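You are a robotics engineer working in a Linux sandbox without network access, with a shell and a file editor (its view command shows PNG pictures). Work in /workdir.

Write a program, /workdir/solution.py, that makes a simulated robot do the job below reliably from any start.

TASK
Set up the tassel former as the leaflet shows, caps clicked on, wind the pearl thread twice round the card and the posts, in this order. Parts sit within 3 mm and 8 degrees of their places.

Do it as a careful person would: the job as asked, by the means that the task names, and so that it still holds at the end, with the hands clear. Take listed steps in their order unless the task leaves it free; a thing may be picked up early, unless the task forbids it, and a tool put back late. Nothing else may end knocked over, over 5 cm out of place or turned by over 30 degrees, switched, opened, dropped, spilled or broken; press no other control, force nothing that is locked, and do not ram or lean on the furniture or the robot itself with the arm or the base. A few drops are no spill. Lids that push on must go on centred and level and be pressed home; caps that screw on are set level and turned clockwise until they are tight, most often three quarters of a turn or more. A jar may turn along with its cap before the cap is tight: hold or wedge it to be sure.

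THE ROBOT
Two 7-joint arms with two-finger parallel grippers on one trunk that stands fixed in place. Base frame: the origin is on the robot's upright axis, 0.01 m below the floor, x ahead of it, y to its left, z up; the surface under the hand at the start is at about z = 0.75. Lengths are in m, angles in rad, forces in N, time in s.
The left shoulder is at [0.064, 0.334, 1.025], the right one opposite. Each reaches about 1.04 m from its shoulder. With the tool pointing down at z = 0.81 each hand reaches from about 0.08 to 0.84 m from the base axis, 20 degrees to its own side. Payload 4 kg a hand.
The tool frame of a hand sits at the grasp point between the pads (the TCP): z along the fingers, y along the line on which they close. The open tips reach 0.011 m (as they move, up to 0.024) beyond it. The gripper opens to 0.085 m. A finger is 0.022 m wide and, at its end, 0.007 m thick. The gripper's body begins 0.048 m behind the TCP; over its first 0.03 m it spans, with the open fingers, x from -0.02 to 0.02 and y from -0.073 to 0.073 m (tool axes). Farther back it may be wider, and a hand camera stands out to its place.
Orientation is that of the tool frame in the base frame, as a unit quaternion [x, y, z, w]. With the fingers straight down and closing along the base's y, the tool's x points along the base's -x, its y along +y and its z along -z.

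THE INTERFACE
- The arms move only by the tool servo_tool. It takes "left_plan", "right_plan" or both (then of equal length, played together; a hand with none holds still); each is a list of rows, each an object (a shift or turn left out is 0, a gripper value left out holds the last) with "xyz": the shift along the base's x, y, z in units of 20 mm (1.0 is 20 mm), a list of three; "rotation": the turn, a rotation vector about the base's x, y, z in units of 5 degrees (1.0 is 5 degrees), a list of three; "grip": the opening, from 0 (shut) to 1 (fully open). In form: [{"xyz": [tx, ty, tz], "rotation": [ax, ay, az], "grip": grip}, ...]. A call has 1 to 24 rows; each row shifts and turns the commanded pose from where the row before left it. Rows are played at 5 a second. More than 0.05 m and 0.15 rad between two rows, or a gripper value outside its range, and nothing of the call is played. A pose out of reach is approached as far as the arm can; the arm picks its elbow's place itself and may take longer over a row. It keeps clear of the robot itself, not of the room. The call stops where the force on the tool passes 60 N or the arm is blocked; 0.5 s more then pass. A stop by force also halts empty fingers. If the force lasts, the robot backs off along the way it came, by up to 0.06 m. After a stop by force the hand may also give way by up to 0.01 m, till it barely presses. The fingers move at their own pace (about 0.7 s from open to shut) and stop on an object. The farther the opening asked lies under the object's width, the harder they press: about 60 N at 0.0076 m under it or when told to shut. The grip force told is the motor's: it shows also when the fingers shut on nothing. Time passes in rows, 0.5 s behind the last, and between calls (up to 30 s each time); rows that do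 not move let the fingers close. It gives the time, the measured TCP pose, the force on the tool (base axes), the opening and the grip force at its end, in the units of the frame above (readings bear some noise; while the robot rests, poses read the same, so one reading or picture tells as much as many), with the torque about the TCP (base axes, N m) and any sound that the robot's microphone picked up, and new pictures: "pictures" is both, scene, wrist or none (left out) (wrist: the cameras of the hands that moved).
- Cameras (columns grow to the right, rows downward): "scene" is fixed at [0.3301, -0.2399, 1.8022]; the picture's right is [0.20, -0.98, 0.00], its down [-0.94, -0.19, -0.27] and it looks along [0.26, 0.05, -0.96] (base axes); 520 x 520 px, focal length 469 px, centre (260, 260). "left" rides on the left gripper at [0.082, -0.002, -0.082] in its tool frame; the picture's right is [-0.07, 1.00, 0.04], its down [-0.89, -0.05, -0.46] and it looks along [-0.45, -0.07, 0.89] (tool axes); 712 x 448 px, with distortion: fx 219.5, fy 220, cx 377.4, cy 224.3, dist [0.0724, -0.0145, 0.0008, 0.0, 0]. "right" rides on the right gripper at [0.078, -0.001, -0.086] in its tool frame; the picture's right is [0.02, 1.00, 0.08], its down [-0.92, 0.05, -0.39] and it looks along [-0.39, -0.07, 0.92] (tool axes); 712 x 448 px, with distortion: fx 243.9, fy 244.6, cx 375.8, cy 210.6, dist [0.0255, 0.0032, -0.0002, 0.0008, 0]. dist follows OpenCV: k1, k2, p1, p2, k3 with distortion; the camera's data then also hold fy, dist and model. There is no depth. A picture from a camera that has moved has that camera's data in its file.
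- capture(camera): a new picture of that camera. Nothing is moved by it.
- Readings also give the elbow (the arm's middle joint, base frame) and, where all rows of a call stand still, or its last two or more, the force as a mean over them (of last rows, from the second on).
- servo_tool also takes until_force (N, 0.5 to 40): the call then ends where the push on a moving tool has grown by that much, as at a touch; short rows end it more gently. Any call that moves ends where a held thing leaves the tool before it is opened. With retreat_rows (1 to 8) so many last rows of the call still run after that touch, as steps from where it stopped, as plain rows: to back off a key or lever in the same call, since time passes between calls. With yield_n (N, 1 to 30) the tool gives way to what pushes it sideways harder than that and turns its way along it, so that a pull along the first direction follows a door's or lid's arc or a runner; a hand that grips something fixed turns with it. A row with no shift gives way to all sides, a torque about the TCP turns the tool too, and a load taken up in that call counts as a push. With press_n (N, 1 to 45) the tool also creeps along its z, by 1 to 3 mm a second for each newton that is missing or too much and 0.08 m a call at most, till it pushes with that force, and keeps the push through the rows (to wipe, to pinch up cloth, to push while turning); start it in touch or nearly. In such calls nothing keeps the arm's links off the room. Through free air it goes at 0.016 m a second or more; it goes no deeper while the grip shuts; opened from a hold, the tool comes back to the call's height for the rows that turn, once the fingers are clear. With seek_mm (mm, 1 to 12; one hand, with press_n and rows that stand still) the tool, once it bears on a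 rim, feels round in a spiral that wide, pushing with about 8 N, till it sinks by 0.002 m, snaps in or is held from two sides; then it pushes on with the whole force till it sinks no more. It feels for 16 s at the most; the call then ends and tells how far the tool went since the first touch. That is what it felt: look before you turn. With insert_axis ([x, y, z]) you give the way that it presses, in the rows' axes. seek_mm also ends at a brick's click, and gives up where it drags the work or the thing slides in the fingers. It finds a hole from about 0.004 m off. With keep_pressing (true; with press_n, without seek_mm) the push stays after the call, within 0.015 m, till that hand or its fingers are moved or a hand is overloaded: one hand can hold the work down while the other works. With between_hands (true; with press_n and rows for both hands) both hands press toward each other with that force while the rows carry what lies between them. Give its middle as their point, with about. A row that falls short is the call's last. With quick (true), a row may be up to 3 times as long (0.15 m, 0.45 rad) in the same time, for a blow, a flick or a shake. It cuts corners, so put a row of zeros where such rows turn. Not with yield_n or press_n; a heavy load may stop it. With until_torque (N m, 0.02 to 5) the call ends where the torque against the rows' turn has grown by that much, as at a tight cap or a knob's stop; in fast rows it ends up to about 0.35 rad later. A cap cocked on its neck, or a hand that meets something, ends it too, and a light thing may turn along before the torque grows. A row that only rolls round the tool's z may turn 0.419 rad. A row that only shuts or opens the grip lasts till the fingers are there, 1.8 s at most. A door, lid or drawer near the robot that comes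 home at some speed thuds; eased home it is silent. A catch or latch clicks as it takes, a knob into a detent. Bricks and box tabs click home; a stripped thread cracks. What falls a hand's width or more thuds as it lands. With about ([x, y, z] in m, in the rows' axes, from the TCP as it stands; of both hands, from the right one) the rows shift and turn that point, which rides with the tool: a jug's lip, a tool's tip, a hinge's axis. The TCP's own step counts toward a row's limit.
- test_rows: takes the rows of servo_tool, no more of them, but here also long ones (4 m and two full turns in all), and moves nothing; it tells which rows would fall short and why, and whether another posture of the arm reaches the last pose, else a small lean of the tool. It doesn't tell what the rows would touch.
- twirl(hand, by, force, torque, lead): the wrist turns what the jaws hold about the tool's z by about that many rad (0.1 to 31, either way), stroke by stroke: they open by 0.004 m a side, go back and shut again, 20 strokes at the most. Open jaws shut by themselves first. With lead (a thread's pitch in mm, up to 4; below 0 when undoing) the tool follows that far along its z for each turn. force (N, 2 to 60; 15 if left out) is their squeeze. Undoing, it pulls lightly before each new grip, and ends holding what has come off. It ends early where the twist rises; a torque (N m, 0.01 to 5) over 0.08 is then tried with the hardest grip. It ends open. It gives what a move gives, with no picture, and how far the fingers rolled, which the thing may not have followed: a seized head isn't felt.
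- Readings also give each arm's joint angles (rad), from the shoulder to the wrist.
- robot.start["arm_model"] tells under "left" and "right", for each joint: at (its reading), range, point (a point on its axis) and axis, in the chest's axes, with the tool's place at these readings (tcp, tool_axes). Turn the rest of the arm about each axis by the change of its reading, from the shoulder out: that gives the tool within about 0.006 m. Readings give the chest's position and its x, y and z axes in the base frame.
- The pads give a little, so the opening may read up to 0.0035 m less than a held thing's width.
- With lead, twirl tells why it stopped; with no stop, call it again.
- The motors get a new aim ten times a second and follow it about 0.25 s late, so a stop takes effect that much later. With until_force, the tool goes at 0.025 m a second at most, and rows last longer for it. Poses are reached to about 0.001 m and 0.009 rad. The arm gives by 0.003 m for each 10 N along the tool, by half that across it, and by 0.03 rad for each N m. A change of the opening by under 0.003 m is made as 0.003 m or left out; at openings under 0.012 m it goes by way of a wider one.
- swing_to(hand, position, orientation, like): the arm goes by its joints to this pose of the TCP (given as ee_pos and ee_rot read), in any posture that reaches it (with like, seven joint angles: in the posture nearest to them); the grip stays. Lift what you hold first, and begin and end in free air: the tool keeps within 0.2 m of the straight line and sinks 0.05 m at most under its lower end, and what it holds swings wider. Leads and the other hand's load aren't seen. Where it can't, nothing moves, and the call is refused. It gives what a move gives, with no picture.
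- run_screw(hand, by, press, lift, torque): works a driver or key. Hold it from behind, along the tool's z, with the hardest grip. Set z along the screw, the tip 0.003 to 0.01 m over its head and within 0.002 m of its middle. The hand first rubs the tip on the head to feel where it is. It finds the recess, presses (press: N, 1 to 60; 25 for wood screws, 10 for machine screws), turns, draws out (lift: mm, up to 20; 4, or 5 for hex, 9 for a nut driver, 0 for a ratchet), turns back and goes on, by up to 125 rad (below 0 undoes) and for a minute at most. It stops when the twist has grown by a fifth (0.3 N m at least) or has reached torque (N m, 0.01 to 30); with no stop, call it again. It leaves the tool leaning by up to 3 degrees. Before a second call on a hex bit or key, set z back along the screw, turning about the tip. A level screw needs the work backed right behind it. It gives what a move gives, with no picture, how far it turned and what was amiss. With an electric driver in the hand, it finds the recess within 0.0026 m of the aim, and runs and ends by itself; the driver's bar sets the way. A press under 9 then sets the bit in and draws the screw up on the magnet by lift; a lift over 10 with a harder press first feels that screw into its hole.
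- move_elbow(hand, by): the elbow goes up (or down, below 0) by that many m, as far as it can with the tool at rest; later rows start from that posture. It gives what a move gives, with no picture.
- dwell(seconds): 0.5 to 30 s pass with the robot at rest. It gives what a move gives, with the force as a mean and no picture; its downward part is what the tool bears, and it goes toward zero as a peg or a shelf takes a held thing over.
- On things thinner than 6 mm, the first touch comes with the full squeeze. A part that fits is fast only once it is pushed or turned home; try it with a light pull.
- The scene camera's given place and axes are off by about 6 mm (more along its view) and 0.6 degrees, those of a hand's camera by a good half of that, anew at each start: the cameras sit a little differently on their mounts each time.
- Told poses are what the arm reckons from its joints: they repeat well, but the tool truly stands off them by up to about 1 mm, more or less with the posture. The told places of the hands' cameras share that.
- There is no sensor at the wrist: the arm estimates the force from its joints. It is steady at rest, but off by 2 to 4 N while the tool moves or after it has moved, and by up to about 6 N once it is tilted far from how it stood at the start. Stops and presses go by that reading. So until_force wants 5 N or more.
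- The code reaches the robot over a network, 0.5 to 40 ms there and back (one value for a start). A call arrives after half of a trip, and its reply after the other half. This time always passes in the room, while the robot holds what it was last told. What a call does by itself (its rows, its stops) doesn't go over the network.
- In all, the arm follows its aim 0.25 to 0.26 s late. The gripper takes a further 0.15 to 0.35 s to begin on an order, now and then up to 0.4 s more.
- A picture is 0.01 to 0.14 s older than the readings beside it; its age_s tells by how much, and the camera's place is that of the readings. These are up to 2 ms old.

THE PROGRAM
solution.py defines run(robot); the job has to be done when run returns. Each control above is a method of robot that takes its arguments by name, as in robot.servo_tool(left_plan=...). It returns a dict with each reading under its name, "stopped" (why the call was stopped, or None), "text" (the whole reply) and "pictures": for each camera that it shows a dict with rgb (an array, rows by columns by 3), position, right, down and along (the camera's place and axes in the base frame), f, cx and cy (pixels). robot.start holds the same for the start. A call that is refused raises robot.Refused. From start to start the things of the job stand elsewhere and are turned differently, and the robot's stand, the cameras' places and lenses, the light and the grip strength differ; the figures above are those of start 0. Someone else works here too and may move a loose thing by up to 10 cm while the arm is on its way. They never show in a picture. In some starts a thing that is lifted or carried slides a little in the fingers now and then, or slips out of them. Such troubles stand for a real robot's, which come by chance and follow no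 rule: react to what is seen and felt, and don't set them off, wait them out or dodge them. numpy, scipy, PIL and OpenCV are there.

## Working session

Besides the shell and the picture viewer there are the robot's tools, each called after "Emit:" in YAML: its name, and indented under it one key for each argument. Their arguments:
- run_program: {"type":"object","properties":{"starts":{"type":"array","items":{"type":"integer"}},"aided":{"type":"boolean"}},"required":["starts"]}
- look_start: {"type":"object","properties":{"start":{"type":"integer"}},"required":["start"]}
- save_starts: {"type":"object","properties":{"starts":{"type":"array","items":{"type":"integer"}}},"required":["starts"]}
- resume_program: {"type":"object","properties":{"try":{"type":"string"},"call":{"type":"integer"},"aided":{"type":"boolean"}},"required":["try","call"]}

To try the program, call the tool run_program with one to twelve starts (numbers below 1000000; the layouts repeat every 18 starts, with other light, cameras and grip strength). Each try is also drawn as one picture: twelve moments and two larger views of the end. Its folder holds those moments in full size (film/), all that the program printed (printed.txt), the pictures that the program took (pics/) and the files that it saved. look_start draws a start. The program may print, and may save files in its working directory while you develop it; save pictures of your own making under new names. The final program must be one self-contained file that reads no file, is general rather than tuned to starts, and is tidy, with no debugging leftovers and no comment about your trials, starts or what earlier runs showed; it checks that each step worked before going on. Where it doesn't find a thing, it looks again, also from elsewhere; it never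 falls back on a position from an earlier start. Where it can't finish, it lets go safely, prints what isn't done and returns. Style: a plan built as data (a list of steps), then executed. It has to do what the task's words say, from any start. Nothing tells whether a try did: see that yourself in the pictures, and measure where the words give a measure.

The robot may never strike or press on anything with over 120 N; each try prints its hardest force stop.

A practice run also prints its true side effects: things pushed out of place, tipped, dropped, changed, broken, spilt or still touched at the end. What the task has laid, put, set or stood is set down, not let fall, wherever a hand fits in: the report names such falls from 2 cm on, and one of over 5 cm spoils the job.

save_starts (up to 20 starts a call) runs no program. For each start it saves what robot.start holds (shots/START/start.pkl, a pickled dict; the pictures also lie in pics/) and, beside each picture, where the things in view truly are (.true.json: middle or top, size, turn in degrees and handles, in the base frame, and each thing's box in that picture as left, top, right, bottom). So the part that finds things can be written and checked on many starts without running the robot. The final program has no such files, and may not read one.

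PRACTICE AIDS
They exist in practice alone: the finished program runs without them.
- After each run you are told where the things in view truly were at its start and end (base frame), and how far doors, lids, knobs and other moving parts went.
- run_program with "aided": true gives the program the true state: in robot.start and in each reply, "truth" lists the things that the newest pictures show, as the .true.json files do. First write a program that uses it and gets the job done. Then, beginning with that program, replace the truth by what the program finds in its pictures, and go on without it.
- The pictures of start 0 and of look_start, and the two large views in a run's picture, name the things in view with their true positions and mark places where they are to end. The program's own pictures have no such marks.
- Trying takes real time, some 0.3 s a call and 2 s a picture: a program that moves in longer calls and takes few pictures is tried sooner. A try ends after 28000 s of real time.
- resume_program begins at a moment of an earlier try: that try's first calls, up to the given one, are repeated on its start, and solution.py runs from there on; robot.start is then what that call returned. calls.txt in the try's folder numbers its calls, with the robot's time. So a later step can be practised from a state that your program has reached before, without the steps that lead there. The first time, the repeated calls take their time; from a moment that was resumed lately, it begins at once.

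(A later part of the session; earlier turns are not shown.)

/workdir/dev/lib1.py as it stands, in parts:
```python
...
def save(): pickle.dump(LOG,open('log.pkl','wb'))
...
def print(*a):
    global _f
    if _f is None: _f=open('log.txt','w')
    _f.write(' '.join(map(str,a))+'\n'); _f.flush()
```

Emit:
run_program:
  starts: [0,1,4,5,6,7,8,68]
  aided: true

```text
start 0: the program ran to its end; ended at 199 s after 154 calls; force stops 0; side effects: none; picture: runs/008_start0/film.png
truly, at the start (base frame, m): grooved post middle [0.647, -0.35, 0.815], turned 81.0 degrees; post collar middle [0.522, -0.25, 0.764], turned 148.0 degrees; grooved post middle [0.676, -0.425, 0.815], turned 94.0 degrees; post collar middle [0.496, -0.068, 0.764], turned -169.0 degrees; laminate former card middle [0.606, -0.401, 0.796], turned -86.0 degrees; red post cap middle [0.508, -0.388, 0.767], turned 145.0 degrees; red post cap middle [0.648, -0.517, 0.758], turned 19.0 degrees; pearl thread middle [0.758, 0.2, 0.753]; card top [0.619, -0.221, 0.831], turned 92.0 degrees; winding stand middle [0.62, -0.249, 0.776], turned -88.0 degrees; maroon winding board middle [0.598, -0.245, 0.763], turned -86.0 degrees; yellow thumb nut middle [0.728, -0.395, 1.406], turned 87.0 degrees
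truly, at the end (base frame, m): grooved post middle [0.619, -0.222, 0.83], turned 92.0 degrees; post collar middle [0.62, -0.221, 0.798], turned 92.0 degrees; grooved post middle [0.621, -0.277, 0.83], turned 92.0 degrees; post collar middle [0.517, -0.107, 0.764], turned 172.0 degrees; laminate former card middle [0.62, -0.249, 0.84], turned -88.0 degrees; red post cap middle [0.619, -0.222, 0.887], turned 148.0 degrees; red post cap middle [0.579, -0.454, 0.768], turned 35.0 degrees; pearl thread middle [0.758, 0.2, 0.753]; card top [0.619, -0.221, 0.831], turned 92.0 degrees; pink kurti middle [0.605, -0.777, 0.781], its own corners (two of the hem, then the upper outer ends) [[0.605, -0.697, 0.751], [0.609, -0.77, 0.751], [0.504, -0.82, 0.751], [0.685, -0.726, 0.751]], the middle of its top edge [0.578, -0.859, 0.755], 20% lying open; winding stand middle [0.62, -0.249, 0.776], turned -88.0 degrees; maroon winding board middle [0.598, -0.245, 0.763], turned -86.0 degrees; former leaflet middle [0.853, -0.283, 0.882], turned -93.0 degrees; teal end bead middle [0.759, 0.327, 0.759], turned 110.0 degrees

start 1: the program ran to its end; ended at 207 s after 164 calls; force stops 0; side effects: the hand isn't clear of fm cap1; fm card was dropped, not set down; picture: runs/008_start1/film.png
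truly, at the start (base frame, m): grooved post middle [0.658, -0.304, 0.817], turned 89.0 degrees; post collar middle [0.469, -0.103, 0.762], turned -141.0 degrees; grooved post middle [0.657, -0.365, 0.817], turned 89.0 degrees; post collar middle [0.498, -0.017, 0.765], turned -135.0 degrees; laminate former card middle [0.588, -0.334, 0.797], turned -91.0 degrees; red post cap middle [0.494, -0.185, 0.768], turned 175.0 degrees; red post cap middle [0.689, -0.389, 0.768], turned 150.0 degrees; pearl thread middle [0.681, 0.241, 0.754]; card top [0.62, -0.15, 0.834], turned 75.0 degrees; pink kurti middle [0.606, -0.708, 0.782], its own corners (two of the hem, then the upper outer ends) [[0.602, -0.628, 0.751], [0.61, -0.701, 0.751], [0.507, -0.756, 0.751], [0.683, -0.654, 0.751]], the middle of its top edge [0.582, -0.791, 0.755], 20% lying open; winding stand middle [0.613, -0.177, 0.776], turned -105.0 degrees; maroon winding board middle [0.593, -0.174, 0.763], turned -91.0 degrees; teal end bead middle [0.597, 0.329, 0.759], turned 97.0 degrees; reel holder middle [0.812, 0.184, 0.773], turned -83.0 degrees; twister crank middle [0.713, -0.199, 1.417], turned -91.0 degrees
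truly, at the end (base frame, m): grooved post middle [0.62, -0.15, 0.832], turned 75.0 degrees; post collar middle [0.62, -0.15, 0.799], turned 75.0 degrees; grooved post middle [0.605, -0.205, 0.832], turned 75.0 degrees; post collar middle [0.606, -0.205, 0.799], turned -105.0 degrees; laminate former card middle [0.728, -0.294, 0.756], turned -174.0 degrees; red post cap middle [0.62, -0.15, 0.892], turned 163.0 degrees; red post cap middle [0.605, -0.205, 0.892], turned 136.0 degrees; pearl thread middle [0.681, 0.241, 0.754]; card top [0.62, -0.15, 0.834], turned 75.0 degrees; winding stand middle [0.613, -0.177, 0.776], turned -105.0 degrees; maroon winding board middle [0.593, -0.174, 0.763], turned -91.0 degrees; former leaflet middle [0.857, -0.201, 0.882], turned -94.0 degrees; teal end bead middle [0.597, 0.329, 0.759], turned 97.0 degrees

start 4: the program crashed; ended at 153 s after 116 calls; force stops 0; side effects: fm card is still touched; picture: runs/008_start4/film.png
truly, at the start (base frame, m): grooved post middle [0.78, -0.223, 0.81], turned 94.0 degrees; post collar middle [0.668, 0.103, 0.756], turned 102.0 degrees; grooved post middle [0.763, -0.299, 0.81], turned 77.0 degrees; post collar middle [0.619, -0.188, 0.756], turned -172.0 degrees; laminate former card middle [0.711, -0.261, 0.79], turned -86.0 degrees; red post cap middle [0.568, -0.143, 0.749], turned -53.0 degrees; red post cap middle [0.638, -0.115, 0.759], turned -67.0 degrees; pearl thread middle [0.779, 0.268, 0.744]; card top [0.707, -0.051, 0.827], turned 108.0 degrees; teal end bead middle [0.671, 0.353, 0.75], turned 85.0 degrees; maroon winding board middle [0.701, -0.096, 0.754], turned -86.0 degrees; winding stand middle [0.716, -0.079, 0.768], turned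 -72.0 degrees
truly, at the end (base frame, m): grooved post middle [0.707, -0.051, 0.825], turned 108.0 degrees; post collar middle [0.707, -0.051, 0.792], turned 107.0 degrees; grooved post middle [0.725, -0.106, 0.825], turned 108.0 degrees; post collar middle [0.723, -0.107, 0.878], turned 108.0 degrees; laminate former card middle [0.713, -0.102, 0.928], turned -74.0 degrees; red post cap middle [0.568, -0.143, 0.749], turned -53.0 degrees; red post cap middle [0.638, -0.115, 0.759], turned -67.0 degrees; pearl thread middle [0.779, 0.268, 0.744]; card top [0.707, -0.051, 0.827], turned 108.0 degrees; winding stand middle [0.716, -0.079, 0.768], turned -72.0 degrees; maroon winding board middle [0.701, -0.096, 0.754], turned -86.0 degrees; former leaflet middle [0.933, -0.103, 0.873], turned -86.0 degrees; teal end bead middle [0.671, 0.353, 0.75], turned 85.0 degrees; reel holder middle [0.908, 0.203, 0.763], turned -88.0 degrees
Traceback (most recent call last):
  File "solution.py", line 64, in run
    try: run2(robot)
         ~~~~^^^^^^^
  File "solution.py", line 141, in run2
    H.go([*P[:2],Q[2]+0.014],step=0.02); H.go(Q+Z*0.014,A2); H.go(Q+Z*0.004); spy('card spy')
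                                         ~~~~^^^^^^^^^^^^^^
  File "solution.py", line 28, in go
    return s.path([(s.p+(p-s.p)*i/n,s.a+(a-s.a)*i/n) for i in range(1,n+1)],grip,**kw)
           ~~~~~~^^^^^^^^^^^^^^^^^^^^^^^^^^^^^^^^^^^^^^^^^^^^^^^^^^^^^^^^^^^^^^^^^^^^^
  File "solution.py", line 43, in path
    if any('out of reach' in k for k in s.last): save(); raise RuntimeError('reach '+str(s.last[s.h+'_joint angles']))
                                                         ^^^^^^^^^^^^^^^^^^^^^^^^^^^^^^^^^^^^^^^^^^^^^^^^^^^^^^^^^^^^^
RuntimeError: reach [0.143, 1.262, -1.464, 0.019, 1.0, 1.895, 1.545]

start 5: the program ran to its end; ended at 212 s after 162 calls; force stops 0; side effects: the hand isn't clear of fm card; picture: runs/008_start5/film.png
truly, at the start (base frame, m): grooved post middle [0.721, -0.301, 0.814], turned 102.0 degrees; post collar middle [0.572, 0.047, 0.759], turned 112.0 degrees; grooved post middle [0.685, -0.402, 0.814], turned 84.0 degrees; post collar middle [0.586, -0.015, 0.761], turned -67.0 degrees; laminate former card middle [0.642, -0.354, 0.794], turned -97.0 degrees; red post cap middle [0.528, -0.463, 0.754], turned 84.0 degrees; red post cap middle [0.546, -0.073, 0.754], turned 60.0 degrees; pearl thread middle [0.913, 0.178, 0.748]; card top [0.688, -0.172, 0.831], turned 73.0 degrees; winding stand middle [0.679, -0.2, 0.772], turned -107.0 degrees; maroon winding board middle [0.665, -0.191, 0.759], turned -97.0 degrees
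truly, at the end (base frame, m): grooved post middle [0.688, -0.172, 0.83], turned 73.0 degrees; post collar middle [0.688, -0.171, 0.796], turned 73.0 degrees; grooved post middle [0.696, -0.245, 0.779], turned 163.0 degrees; post collar middle [0.671, -0.227, 0.796], turned -107.0 degrees; laminate former card middle [0.677, -0.198, 0.841], turned -114.0 degrees; red post cap middle [0.688, -0.172, 0.89], turned 52.0 degrees; red post cap middle [0.672, -0.233, 0.81], turned 31.0 degrees; pearl thread middle [0.913, 0.178, 0.748]; card top [0.688, -0.172, 0.831], turned 73.0 degrees; winding stand middle [0.679, -0.2, 0.772], turned -107.0 degrees; maroon winding board middle [0.665, -0.19, 0.759], turned -97.0 degrees; former leaflet middle [0.921, -0.268, 0.878], turned -98.0 degrees

start 6: the program ran to its end; ended at 203 s after 158 calls; force stops 0; side effects: the hand isn't clear of fm cap1; picture: runs/008_start6/film.png
truly, at the start (base frame, m): grooved post middle [0.704, -0.286, 0.806], turned 74.0 degrees; post collar middle [0.678, 0.093, 0.751], turned 139.0 degrees; grooved post middle [0.727, -0.344, 0.806], turned 89.0 degrees; post collar middle [0.53, -0.288, 0.75], turned -67.0 degrees; laminate former card middle [0.658, -0.312, 0.787], turned -91.0 degrees; red post cap middle [0.595, -0.183, 0.757], turned 62.0 degrees; red post cap middle [0.686, -0.405, 0.748], turned 171.0 degrees; pearl thread middle [0.726, 0.164, 0.743]; card top [0.688, -0.124, 0.823], turned 88.0 degrees; teal end bead middle [0.634, 0.253, 0.749], turned 129.0 degrees; maroon winding board middle [0.665, -0.151, 0.752], turned -91.0 degrees; winding stand middle [0.687, -0.152, 0.766], turned -92.0 degrees
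truly, at the end (base frame, m): grooved post middle [0.688, -0.124, 0.822], turned 88.0 degrees; post collar middle [0.688, -0.123, 0.789], turned 88.0 degrees; grooved post middle [0.685, -0.18, 0.822], turned 87.0 degrees; post collar middle [0.686, -0.18, 0.789], turned -91.0 degrees; laminate former card middle [0.687, -0.151, 0.833], turned -93.0 degrees; red post cap middle [0.603, -0.182, 0.757], turned 50.0 degrees; red post cap middle [0.685, -0.18, 0.88], turned 168.0 degrees; pearl thread middle [0.726, 0.164, 0.743]; card top [0.688, -0.124, 0.823], turned 88.0 degrees; winding stand middle [0.687, -0.152, 0.766], turned -92.0 degrees; maroon winding board middle [0.665, -0.151, 0.752], turned -91.0 degrees; former leaflet middle [0.907, -0.18, 0.872], turned -92.0 degrees; reel holder middle [0.86, 0.162, 0.762], turned -77.0 degrees

start 7: the program crashed; ended at 126 s after 92 calls; force stops 0; side effects: none; picture: runs/008_start7/film.png
truly, at the start (base frame, m): grooved post middle [0.729, -0.201, 0.811], turned 89.0 degrees; post collar middle [0.571, -0.165, 0.761], turned -65.0 degrees; grooved post middle [0.735, -0.234, 0.811], turned 100.0 degrees; post collar middle [0.58, 0.187, 0.751], turned -98.0 degrees; laminate former card middle [0.661, -0.231, 0.792], turned -91.0 degrees; red post cap middle [0.728, -0.391, 0.754], turned -98.0 degrees; red post cap middle [0.643, -0.355, 0.754], turned -3.0 degrees; pearl thread middle [0.779, 0.29, 0.749]; card top [0.666, -0.064, 0.828], turned 95.0 degrees; teal end bead middle [0.601, 0.337, 0.755], turned 128.0 degrees; maroon winding board middle [0.666, -0.074, 0.759], turned -91.0 degrees; winding stand middle [0.669, -0.092, 0.772], turned -85.0 degrees
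truly, at the end (base frame, m): grooved post middle [0.666, -0.064, 0.826], turned 95.0 degrees; post collar middle [0.667, -0.064, 0.794], turned -85.0 degrees; grooved post middle [0.671, -0.119, 0.826], turned 95.0 degrees; post collar middle [0.58, 0.187, 0.751], turned -98.0 degrees; laminate former card middle [0.661, -0.231, 0.792], turned -91.0 degrees; red post cap middle [0.728, -0.391, 0.754], turned -98.0 degrees; red post cap middle [0.643, -0.355, 0.754], turned -3.0 degrees; pearl thread middle [0.779, 0.29, 0.749]; card top [0.666, -0.064, 0.828], turned 95.0 degrees; teal end bead middle [0.601, 0.337, 0.755], turned 128.0 degrees; maroon winding board middle [0.666, -0.074, 0.759], turned -91.0 degrees; winding stand middle [0.669, -0.092, 0.772], turned -85.0 degrees; reel holder middle [0.919, 0.271, 0.769], turned -61.0 degrees; former leaflet middle [0.933, -0.037, 0.878], turned -89.0 degrees
Traceback (most recent call last):
  File "solution.py", line 64, in run
    try: run2(robot)
         ~~~~^^^^^^^
  File "solution.py", line 123, in run2
    H.go([*P[:2],z0+0.18],a,grip=w+0.014); H.go(P+Z*0.035,until_force=8); H.snap('collar')
                                           ~~~~^^^^^^^^^^^^^^^^^^^^^^^^^
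  File "solution.py", line 28, in go
    return s.path([(s.p+(p-s.p)*i/n,s.a+(a-s.a)*i/n) for i in range(1,n+1)],grip,**kw)
           ~~~~~~^^^^^^^^^^^^^^^^^^^^^^^^^^^^^^^^^^^^^^^^^^^^^^^^^^^^^^^^^^^^^^^^^^^^^
  File "solution.py", line 43, in path
    if any('out of reach' in k for k in s.last): save(); raise RuntimeError('reach '+str(s.last[s.h+'_joint angles']))
                                                         ^^^^^^^^^^^^^^^^^^^^^^^^^^^^^^^^^^^^^^^^^^^^^^^^^^^^^^^^^^^^^
RuntimeError: reach [0.705, 1.136, -0.826, 0.923, 1.297, 1.326, -1.623]

start 8: the program ran to its end; ended at 210 s after 164 calls; force stops 0; side effects: the hand isn't clear of fm cap1; picture: runs/008_start8/film.png
truly, at the start (base frame, m): grooved post middle [0.708, -0.287, 0.816], turned 89.0 degrees; post collar middle [0.576, 0.067, 0.762], turned -109.0 degrees; grooved post middle [0.711, -0.351, 0.816], turned 92.0 degrees; post collar middle [0.511, -0.232, 0.76], turned -75.0 degrees; laminate former card middle [0.637, -0.322, 0.796], turned -88.0 degrees; red post cap middle [0.526, -0.348, 0.765], turned 157.0 degrees; red post cap middle [0.527, -0.141, 0.765], turned -152.0 degrees; pearl thread middle [0.726, 0.211, 0.751]; card top [0.625, -0.129, 0.833], turned 94.0 degrees; teal end bead middle [0.625, 0.259, 0.756], turned -1.0 degrees; winding stand middle [0.626, -0.159, 0.774], turned -86.0 degrees; maroon winding board middle [0.634, -0.156, 0.76], turned -88.0 degrees; pink kurti middle [0.675, -0.688, 0.778], its own corners (two of the hem, then the upper outer ends) [[0.667, -0.609, 0.748], [0.678, -0.681, 0.747], [0.578, -0.741, 0.747], [0.749, -0.63, 0.747]], the middle of its top edge [0.655, -0.773, 0.751], 20% lying open; reel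 holder middle [0.886, 0.231, 0.769], turned -53.0 degrees
truly, at the end (base frame, m): grooved post middle [0.625, -0.129, 0.832], turned 94.0 degrees; post collar middle [0.625, -0.129, 0.798], turned -87.0 degrees; grooved post middle [0.628, -0.188, 0.832], turned 94.0 degrees; post collar middle [0.629, -0.187, 0.798], turned -86.0 degrees; laminate former card middle [0.626, -0.158, 0.843], turned -86.0 degrees; red post cap middle [0.625, -0.129, 0.894], turned 161.0 degrees; red post cap middle [0.628, -0.187, 0.894], turned -147.0 degrees; pearl thread middle [0.726, 0.211, 0.751]; card top [0.625, -0.129, 0.833], turned 94.0 degrees; winding stand middle [0.627, -0.158, 0.774], turned -86.0 degrees; maroon winding board middle [0.634, -0.156, 0.76], turned -88.0 degrees; former leaflet middle [0.905, -0.117, 0.879], turned -87.0 degrees; teal end bead middle [0.625, 0.259, 0.756], turned -1.0 degrees

start 68: the program ran to its end; ended at 192 s after 150 calls; force stops 0; side effects: fm cap0 was dropped, not set down; picture: runs/008_start68/film.png
truly, at the start (base frame, m): grooved post middle [0.681, -0.345, 0.809], turned 92.0 degrees; post collar middle [0.565, -0.015, 0.758], turned -175.0 degrees; grooved post middle [0.694, -0.412, 0.809], turned 84.0 degrees; post collar middle [0.581, 0.072, 0.748], turned -63.0 degrees; laminate former card middle [0.628, -0.374, 0.79], turned -96.0 degrees; red post cap middle [0.531, -0.463, 0.751], turned 135.0 degrees; red post cap middle [0.522, -0.156, 0.753], turned 73.0 degrees; pearl thread middle [0.786, 0.215, 0.748]; card top [0.668, -0.176, 0.826], turned 90.0 degrees; teal end bead middle [0.63, 0.142, 0.751], turned -166.0 degrees; maroon winding board middle [0.649, -0.216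, 0.756], turned -96.0 degrees; winding stand middle [0.668, -0.204, 0.769], turned -90.0 degrees
truly, at the end (base frame, m): grooved post middle [0.668, -0.176, 0.824], turned 90.0 degrees; post collar middle [0.669, -0.176, 0.792], turned 90.0 degrees; grooved post middle [0.668, -0.232, 0.824], turned 90.0 degrees; post collar middle [0.668, -0.232, 0.792], turned -91.0 degrees; laminate former card middle [0.525, -0.23, 0.751], turned -24.0 degrees; red post cap middle [0.611, -0.16, 0.762], turned -90.0 degrees; red post cap middle [0.522, -0.156, 0.753], turned 73.0 degrees; pearl thread middle [0.786, 0.215, 0.748]; card top [0.668, -0.176, 0.826], turned 90.0 degrees; maroon winding board middle [0.649, -0.216, 0.756], turned -96.0 degrees; winding stand middle [0.668, -0.204, 0.769], turned -90.0 degrees; teal end bead middle [0.63, 0.142, 0.751], turned -166.0 degrees; former leaflet middle [0.891, -0.257, 0.875], turned -100.0 degrees
```

```bash
cd /workdir; for s in 0 1 4 5 6 7 8 68; do echo == $s; python3 - <<EOF
import re
prev=None
for l in open('runs/008_start$s/log.txt'):
    l=re.sub(' +',' ',l.strip())
    if l.startswith('HELD'):
        v=[float(x) for x in re.findall(r'-?[\d.]+',l)]
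        if 'shut' in l: prev=v; pl=l; 
        if 'shut' in l and v[4]>2: print(l)
        elif max(abs(a-b) for a,b in zip(v,prev))>1.5: print(pl[5:],'->',l[5:]); prev=v; pl=l
    elif l.startswith('PICK'):
        v=[float(x) for x in re.findall(r'-?[\d.]+',l)]
        if max(abs(v[i]-v[i+3]) for i in range(3))>0.0025: print(l)
    elif 'left the tool' in l or 'heard' in l: print(l[:45],l[l.index('F'):][:130], 'HEARD'+l[l.index('heard'):][:20] if 'heard' in l else '')
EOF
done
```

```text
== 0
t=132.8 right [ 0.5282 -0.1319 0.9374] err [- F [-0.2 -0.8 -1.5] gap 0.0108 {'stopped': 'stopped in row 5 (right hand): the held thing left the tool; the commanded pose is now  HEARDheard': 'thud', 'sto
collar shut [-2. -0. 25.] 0 0 0.0343 -> collar over [-11. -7. 130.] 18 0 0.0
card shut [-13. -1. 46.] 0 0 0.002 -> card over [-13. 1. 46.] 0 0 0.0015
t=183.6 right [ 0.612 -0.22 0.9071] err [ 2.  F [-3.3 -1.6 30.2] gap 0.0216 {'heard': 'snap'} HEARDheard': 'snap'}
t=198.8 right [ 0.6395 -0.5157 0.9343] err [  F [-1.2 -1. -1.7] gap 0.0 {'stopped': 'stopped in row 5 (right hand): the held thing left the tool; the commanded pose is now the  
cap shut [-3. 1. 22.] 19 0 0.022 -> cap held [-134. -61. 113.] 36 150 0.0
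== 1
HELD collar shut [-2. 0. 25.] 1 16 0.0368
== 4
== 5
t=82.2 right [ 0.6672 -0.2629 0.9095] err [ 2 F [-1.3 -1.1 0.3] gap 0.0 {'stopped': 'stopped in row 7 (right hand): the held thing left the tool; the commanded pose is now the  
post shut [-17. 0. 42.] 0 0 0.0177 -> post over [-27. -58. 66.] -2 0 0.0
HELD collar shut [-1. 1. 23.] -3 15 0.0372
collar shut [-2. 1. 24.] 0 0 0.0364 -> collar over [-4. 0. 27.] 0 4 0.0364
cap shut [-1. 1. 23.] -7 0 0.0231 -> cap held [-1. 1. 23.] -21 1 0.0229
t=187.6 right [ 0.6797 -0.1683 0.9097] err [  F [-3.9 -1.5 28.9] gap 0.0229 {'heard': 'snap'} HEARDheard': 'snap'}
== 6
HELD collar shut [-1. -0. 25.] -2 15 0.036
t=178.5 right [ 0.5846 -0.1841 0.845 ] err [  F [-2.2 0.5 -0.8] gap 0.0 {'stopped': 'stopped in row 3 (right hand): the held thing left the tool; the commanded pose is now the  
cap shut [ 1. 0. 33.] -40 0 0.0 -> cap held [-28. -2. 85.] -40 0 0.0
t=199.2 right [ 0.6774 -0.1793 0.8918] err [  F [-0.4 -1.7 21.2] gap 0.0224 {'heard': 'snap'} HEARDheard': 'snap'}
== 7
== 8
post shut [-15. -1. 43.] 0 1 0.018 -> post over [-15. 1. 42.] 0 1 0.018
HELD collar shut [-2. -0. 24.] -1 23 0.0375
== 68Traceback (most recent call last):
  File "<stdin>", line 13, in <module>
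ValueError: substring not found
```

```bash
cd /workdir; f(){ sed 's/  */ /g; s/, .stopped in row.*: .touch.//; s/ right / /' | cut -c1-165; }; echo S1; grep -A7 'card shut' runs/008_start1/log.txt | f;  grep -A3 'cap over' runs/008_start1/log.txt | f| head -4; echo S8; grep -A2 'cap over' runs/008_start8/log.txt | f; echo S68;  grep -A9 'card shut' runs/008_start68/log.txt | f; grep  'HELD cap' runs/008_start68/log.txt | f; echo S4;  grep -A3 'collar over' runs/008_start4/log.txt | f | tail -4; echo S6; grep -B3 'cap shut' runs/008_start6/log.txt | f | head -4; grep 'card over' -A4 runs/008_start1/log.txt | f
```

```text
S1
 HELD card shut [-12. -1. 49.] 0 1 0.002
t=149.8 [ 0.5878 -0.3437 0.9829] err [-0.1 -1.2 0.6] [ 0. -0.1 -0. ] F [-2.6 -3.3 -1.8] gap 0.002 {}
t=151.1 [ 0.6111 -0.1855 0.9825] err [ 0.3 -0.3 0.2] [-0.2 0.1 -0.2] F [-1.9 -2.6 -0.9] gap 0.002 {}
t=151.8 [ 0.6105 -0.1862 0.9737] err [-0.3 -1. 1.4] [ 0. 0. -0.2] F [-1.3 -3.2 1.6] gap 0.002 {}
t=156.1 left [0.534 0.0267 0.821 ] err [ 0.3 -0.4 -0.4] [-0.3 0.2 0.3] F [-0.7 3. 1.7] gap 0.0852 {}
 HELD card over [-12. 0. 49.] 0 0 0.002
t=157.3 [ 0.6117 -0.1864 0.9713] err [ 0.9 -1.2 88. ] [ 0.1 -0.3 -0.4] F [-1.7 -2.9 0.7] gap 0.002 {'stopped': "stopped in row 3 (right hand): touch"}
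 grip 0.012 0.012 0.0 [-2.3 -2.8 -1.3] {}
 HELD cap over [-2. 0. 20.] -5 0 0.0227
t=179.3 [ 0.6121 -0.148 0.9098] err [ 0.4 -0.7 5.4] [ 0. -0.3 0.1] F [-1. -1.6 1.2] gap 0.0227 {'stopped': "stopped in row 7 (right hand): touch"}
t=181.4 [ 0.6148 -0.1459 0.9085] err [ 3.1 1.4 -1.3] [ 0.1 -2. -0.1] F [-1.9 -3. 29.9] gap 0.0227 {}
 grip 0.030850000000000002 0.0312 0.1 [-0.3 -1.4 -0.5] {}
S8
 HELD cap over [-2. -0. 22.] -23 0 0.0236
t=183.6 [ 0.6146 -0.1294 0.9136] err [-0.4 0.8 7.4] [-0.2 -0.4 -0.2] F [3. 0.1 0.9] gap 0.0236 {'stopped': "stopped in row 7 (right hand): touch"}
t=185.7 [ 0.6169 -0.1275 0.9123] err [ 1.9 2.7 -1.3] [ 0.1 -1.8 -0.1] F [ 0.1 -1.9 31.1] gap 0.0236 {}
--
 HELD cap over [-2. -0. 20.] 29 1 0.0232
t=204.4 [ 0.6187 -0.1879 0.9124] err [-0.4 1.1 6.2] [ 0.1 -0.5 0.1] F [1.6 0. 2.1] gap 0.0232 {'stopped': "stopped in row 7 (right hand): touch"}
t=206.5 [ 0.6217 -0.1864 0.9111] err [ 2.6 2.6 -1.3] [ 0.2 -1.7 0.2] F [ 0.7 -1.9 30.4] gap 0.0232 {}
S68
 HELD card shut [-12. 0. 48.] 0 1 0.0021
t=154.1 [ 0.6243 -0.3831 0.9731] err [-2.8 -0.6 -0.9] [ 0.1 -0. -0.2] F [ 0.5 -0.6 -1.1] gap 0.0021 {}
t=155.6 [ 0.666 -0.2139 0.973 ] err [-2. -1.4 -1. ] [-0.1 -0.1 -0.1] F [-1.8 -0.1 -0.6] gap 0.0021 {}
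t=156.3 [ 0.6652 -0.2141 0.9643] err [-2.8 -1.6 0.3] [-0. -0.1 -0.1] F [-0.8 0.8 3.1] gap 0.0021 {}
t=159.8 left [ 5.859e-01 -3.000e-04 8.137e-01] err [-2.8 -0.4 -0.7] [ 0. -0. -0.2] F [ 1.6 -3.5 -1.1] gap 0.0851 {}
 HELD card over [-12. -0. 49.] 0 0 0.0021
t=161.0 [ 0.6649 -0.2136 0.9623] err [-3.1 -1.1 87.3] [-0.1 -0.1 -0.1] F [-0.8 -0.9 0.4] gap 0.0021 {'stopped': "stopped in row 3 (right hand): touch"}
 grip 0.012 0.0119 0.0 [-0.5 -0.2 -1.1] {}
t=162.8 [ 0.6659 -0.2139 0.9623] err [-2.1 -1.4 0. ] [-0.1 -0.1 -0.1] F [-0.5 -0.3 -1.1] gap 0.0119 {}
 TRUE r card ([0.525, -0.23, 0.751], -24.0, 94)
 HELD cap shut [-0. -1. 23.] -45 0 0.022
 HELD cap held [ 0. -0. 24.] -45 0 0.022
 HELD cap over [-0. -0. 24.] -45 0 0.022
S4
 HELD collar over [-4. 0. 23.] 0 0 0.0364
t=137.9 [ 0.7145 -0.1086 0.9042] err [ -1.6 1.2 101. ] [ 0.1 -0.5 -0.1] F [ 0.3 -1.8 -1.2] gap 0.0364 {'stopped': "stopped in row 5 (right hand): touch"}
 grip 0.044579999999999995 0.0452 0.1 [ 0.1 -1.8 -2.3] {}
t=139.9 [ 0.7141 -0.109 0.9298] err [-2. 0.8 -0.2] [ 0.2 -0. -0.1] F [-0.3 -1.2 -3.7] gap 0.0452 {}
S6
t=174.1 [ 0.5845 -0.1836 0.8144] err [-1.5 -0.6 1.8] [ 0. -0.1 -0.1] F [-2.1 -0.8 -2.9] gap 0.0368 {}
t=176.0 [ 0.584 -0.1836 0.779 ] err [-2. -0.6 1.4] [ 0.1 -0. -0.2] F [-0.6 0.4 -2. ] gap 0.0368 {}
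 grip 0 0.0 23.2 [-1.6 1.8 7.3] {}
 HELD cap shut [ 1. 0. 33.] -40 0 0.0
 HELD card over [-12. 0. 49.] 0 0 0.002
t=157.3 [ 0.6117 -0.1864 0.9713] err [ 0.9 -1.2 88. ] [ 0.1 -0.3 -0.4] F [-1.7 -2.9 0.7] gap 0.002 {'stopped': "stopped in row 3 (right hand): touch"}
 grip 0.012 0.012 0.0 [-2.3 -2.8 -1.3] {}
t=159.5 [ 0.6112 -0.1864 0.9708] err [ 0.4 -1.2 -0.5] [-0. 0.1 0. ] F [-2.2 -2.5 -1.2] gap 0.012 {}
 TRUE r card ([0.728, -0.294, 0.756], -174.0, 91)
```

```bash
cd /workdir; cat > dev/multi.py <<'EOF'
import sys,pickle
from PIL import Image, ImageDraw
# multi.py out cols scale crop tag[:k],... dirs...
out,cols,sc,crop,tags=sys.argv[1],int(sys.argv[2]),float(sys.argv[3]),sys.argv[4],sys.argv[5].split(',')
ims=[]
for log in sys.argv[6:]:
    L=pickle.load(open(log+'/log.pkl','rb'))
    for t in tags:
        t,k=(t.split(':')+['0'])[:2]; c=[d for d in L if d['tag']==t]
        if len(c)<=int(k) or not c: continue
        im=Image.fromarray(c[int(k)]['rgb'])
        if crop!='-': im=im.crop(tuple(map(int,crop.split(','))))
        im=im.resize((int(im.width*sc),int(im.height*sc)),Image.BICUBIC if sc>1 else Image.LANCZOS)
        ImageDraw.Draw(im).text((3,3),f"{log[5:]} {t}",fill=(0,255,255)); ims.append(im)
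w=max(i.width for i in ims);h=max(i.height for i in ims)
M=Image.new('RGB',(w*cols,h*((len(ims)+cols-1)//cols)))
for k,i in enumerate(ims): M.paste(i,((k%cols)*w,(k//cols)*h))
M.save(out)
EOF
python3 dev/multi.py v/a.png 3 0.74 - calib:3 runs/008_*; python3 dev/multi.py v/b.png 4 0.55 - 'fingers:2,fingers:3,survey:0,post spy' runs/008_start{0,4,68}
```

```text
(no output)
```

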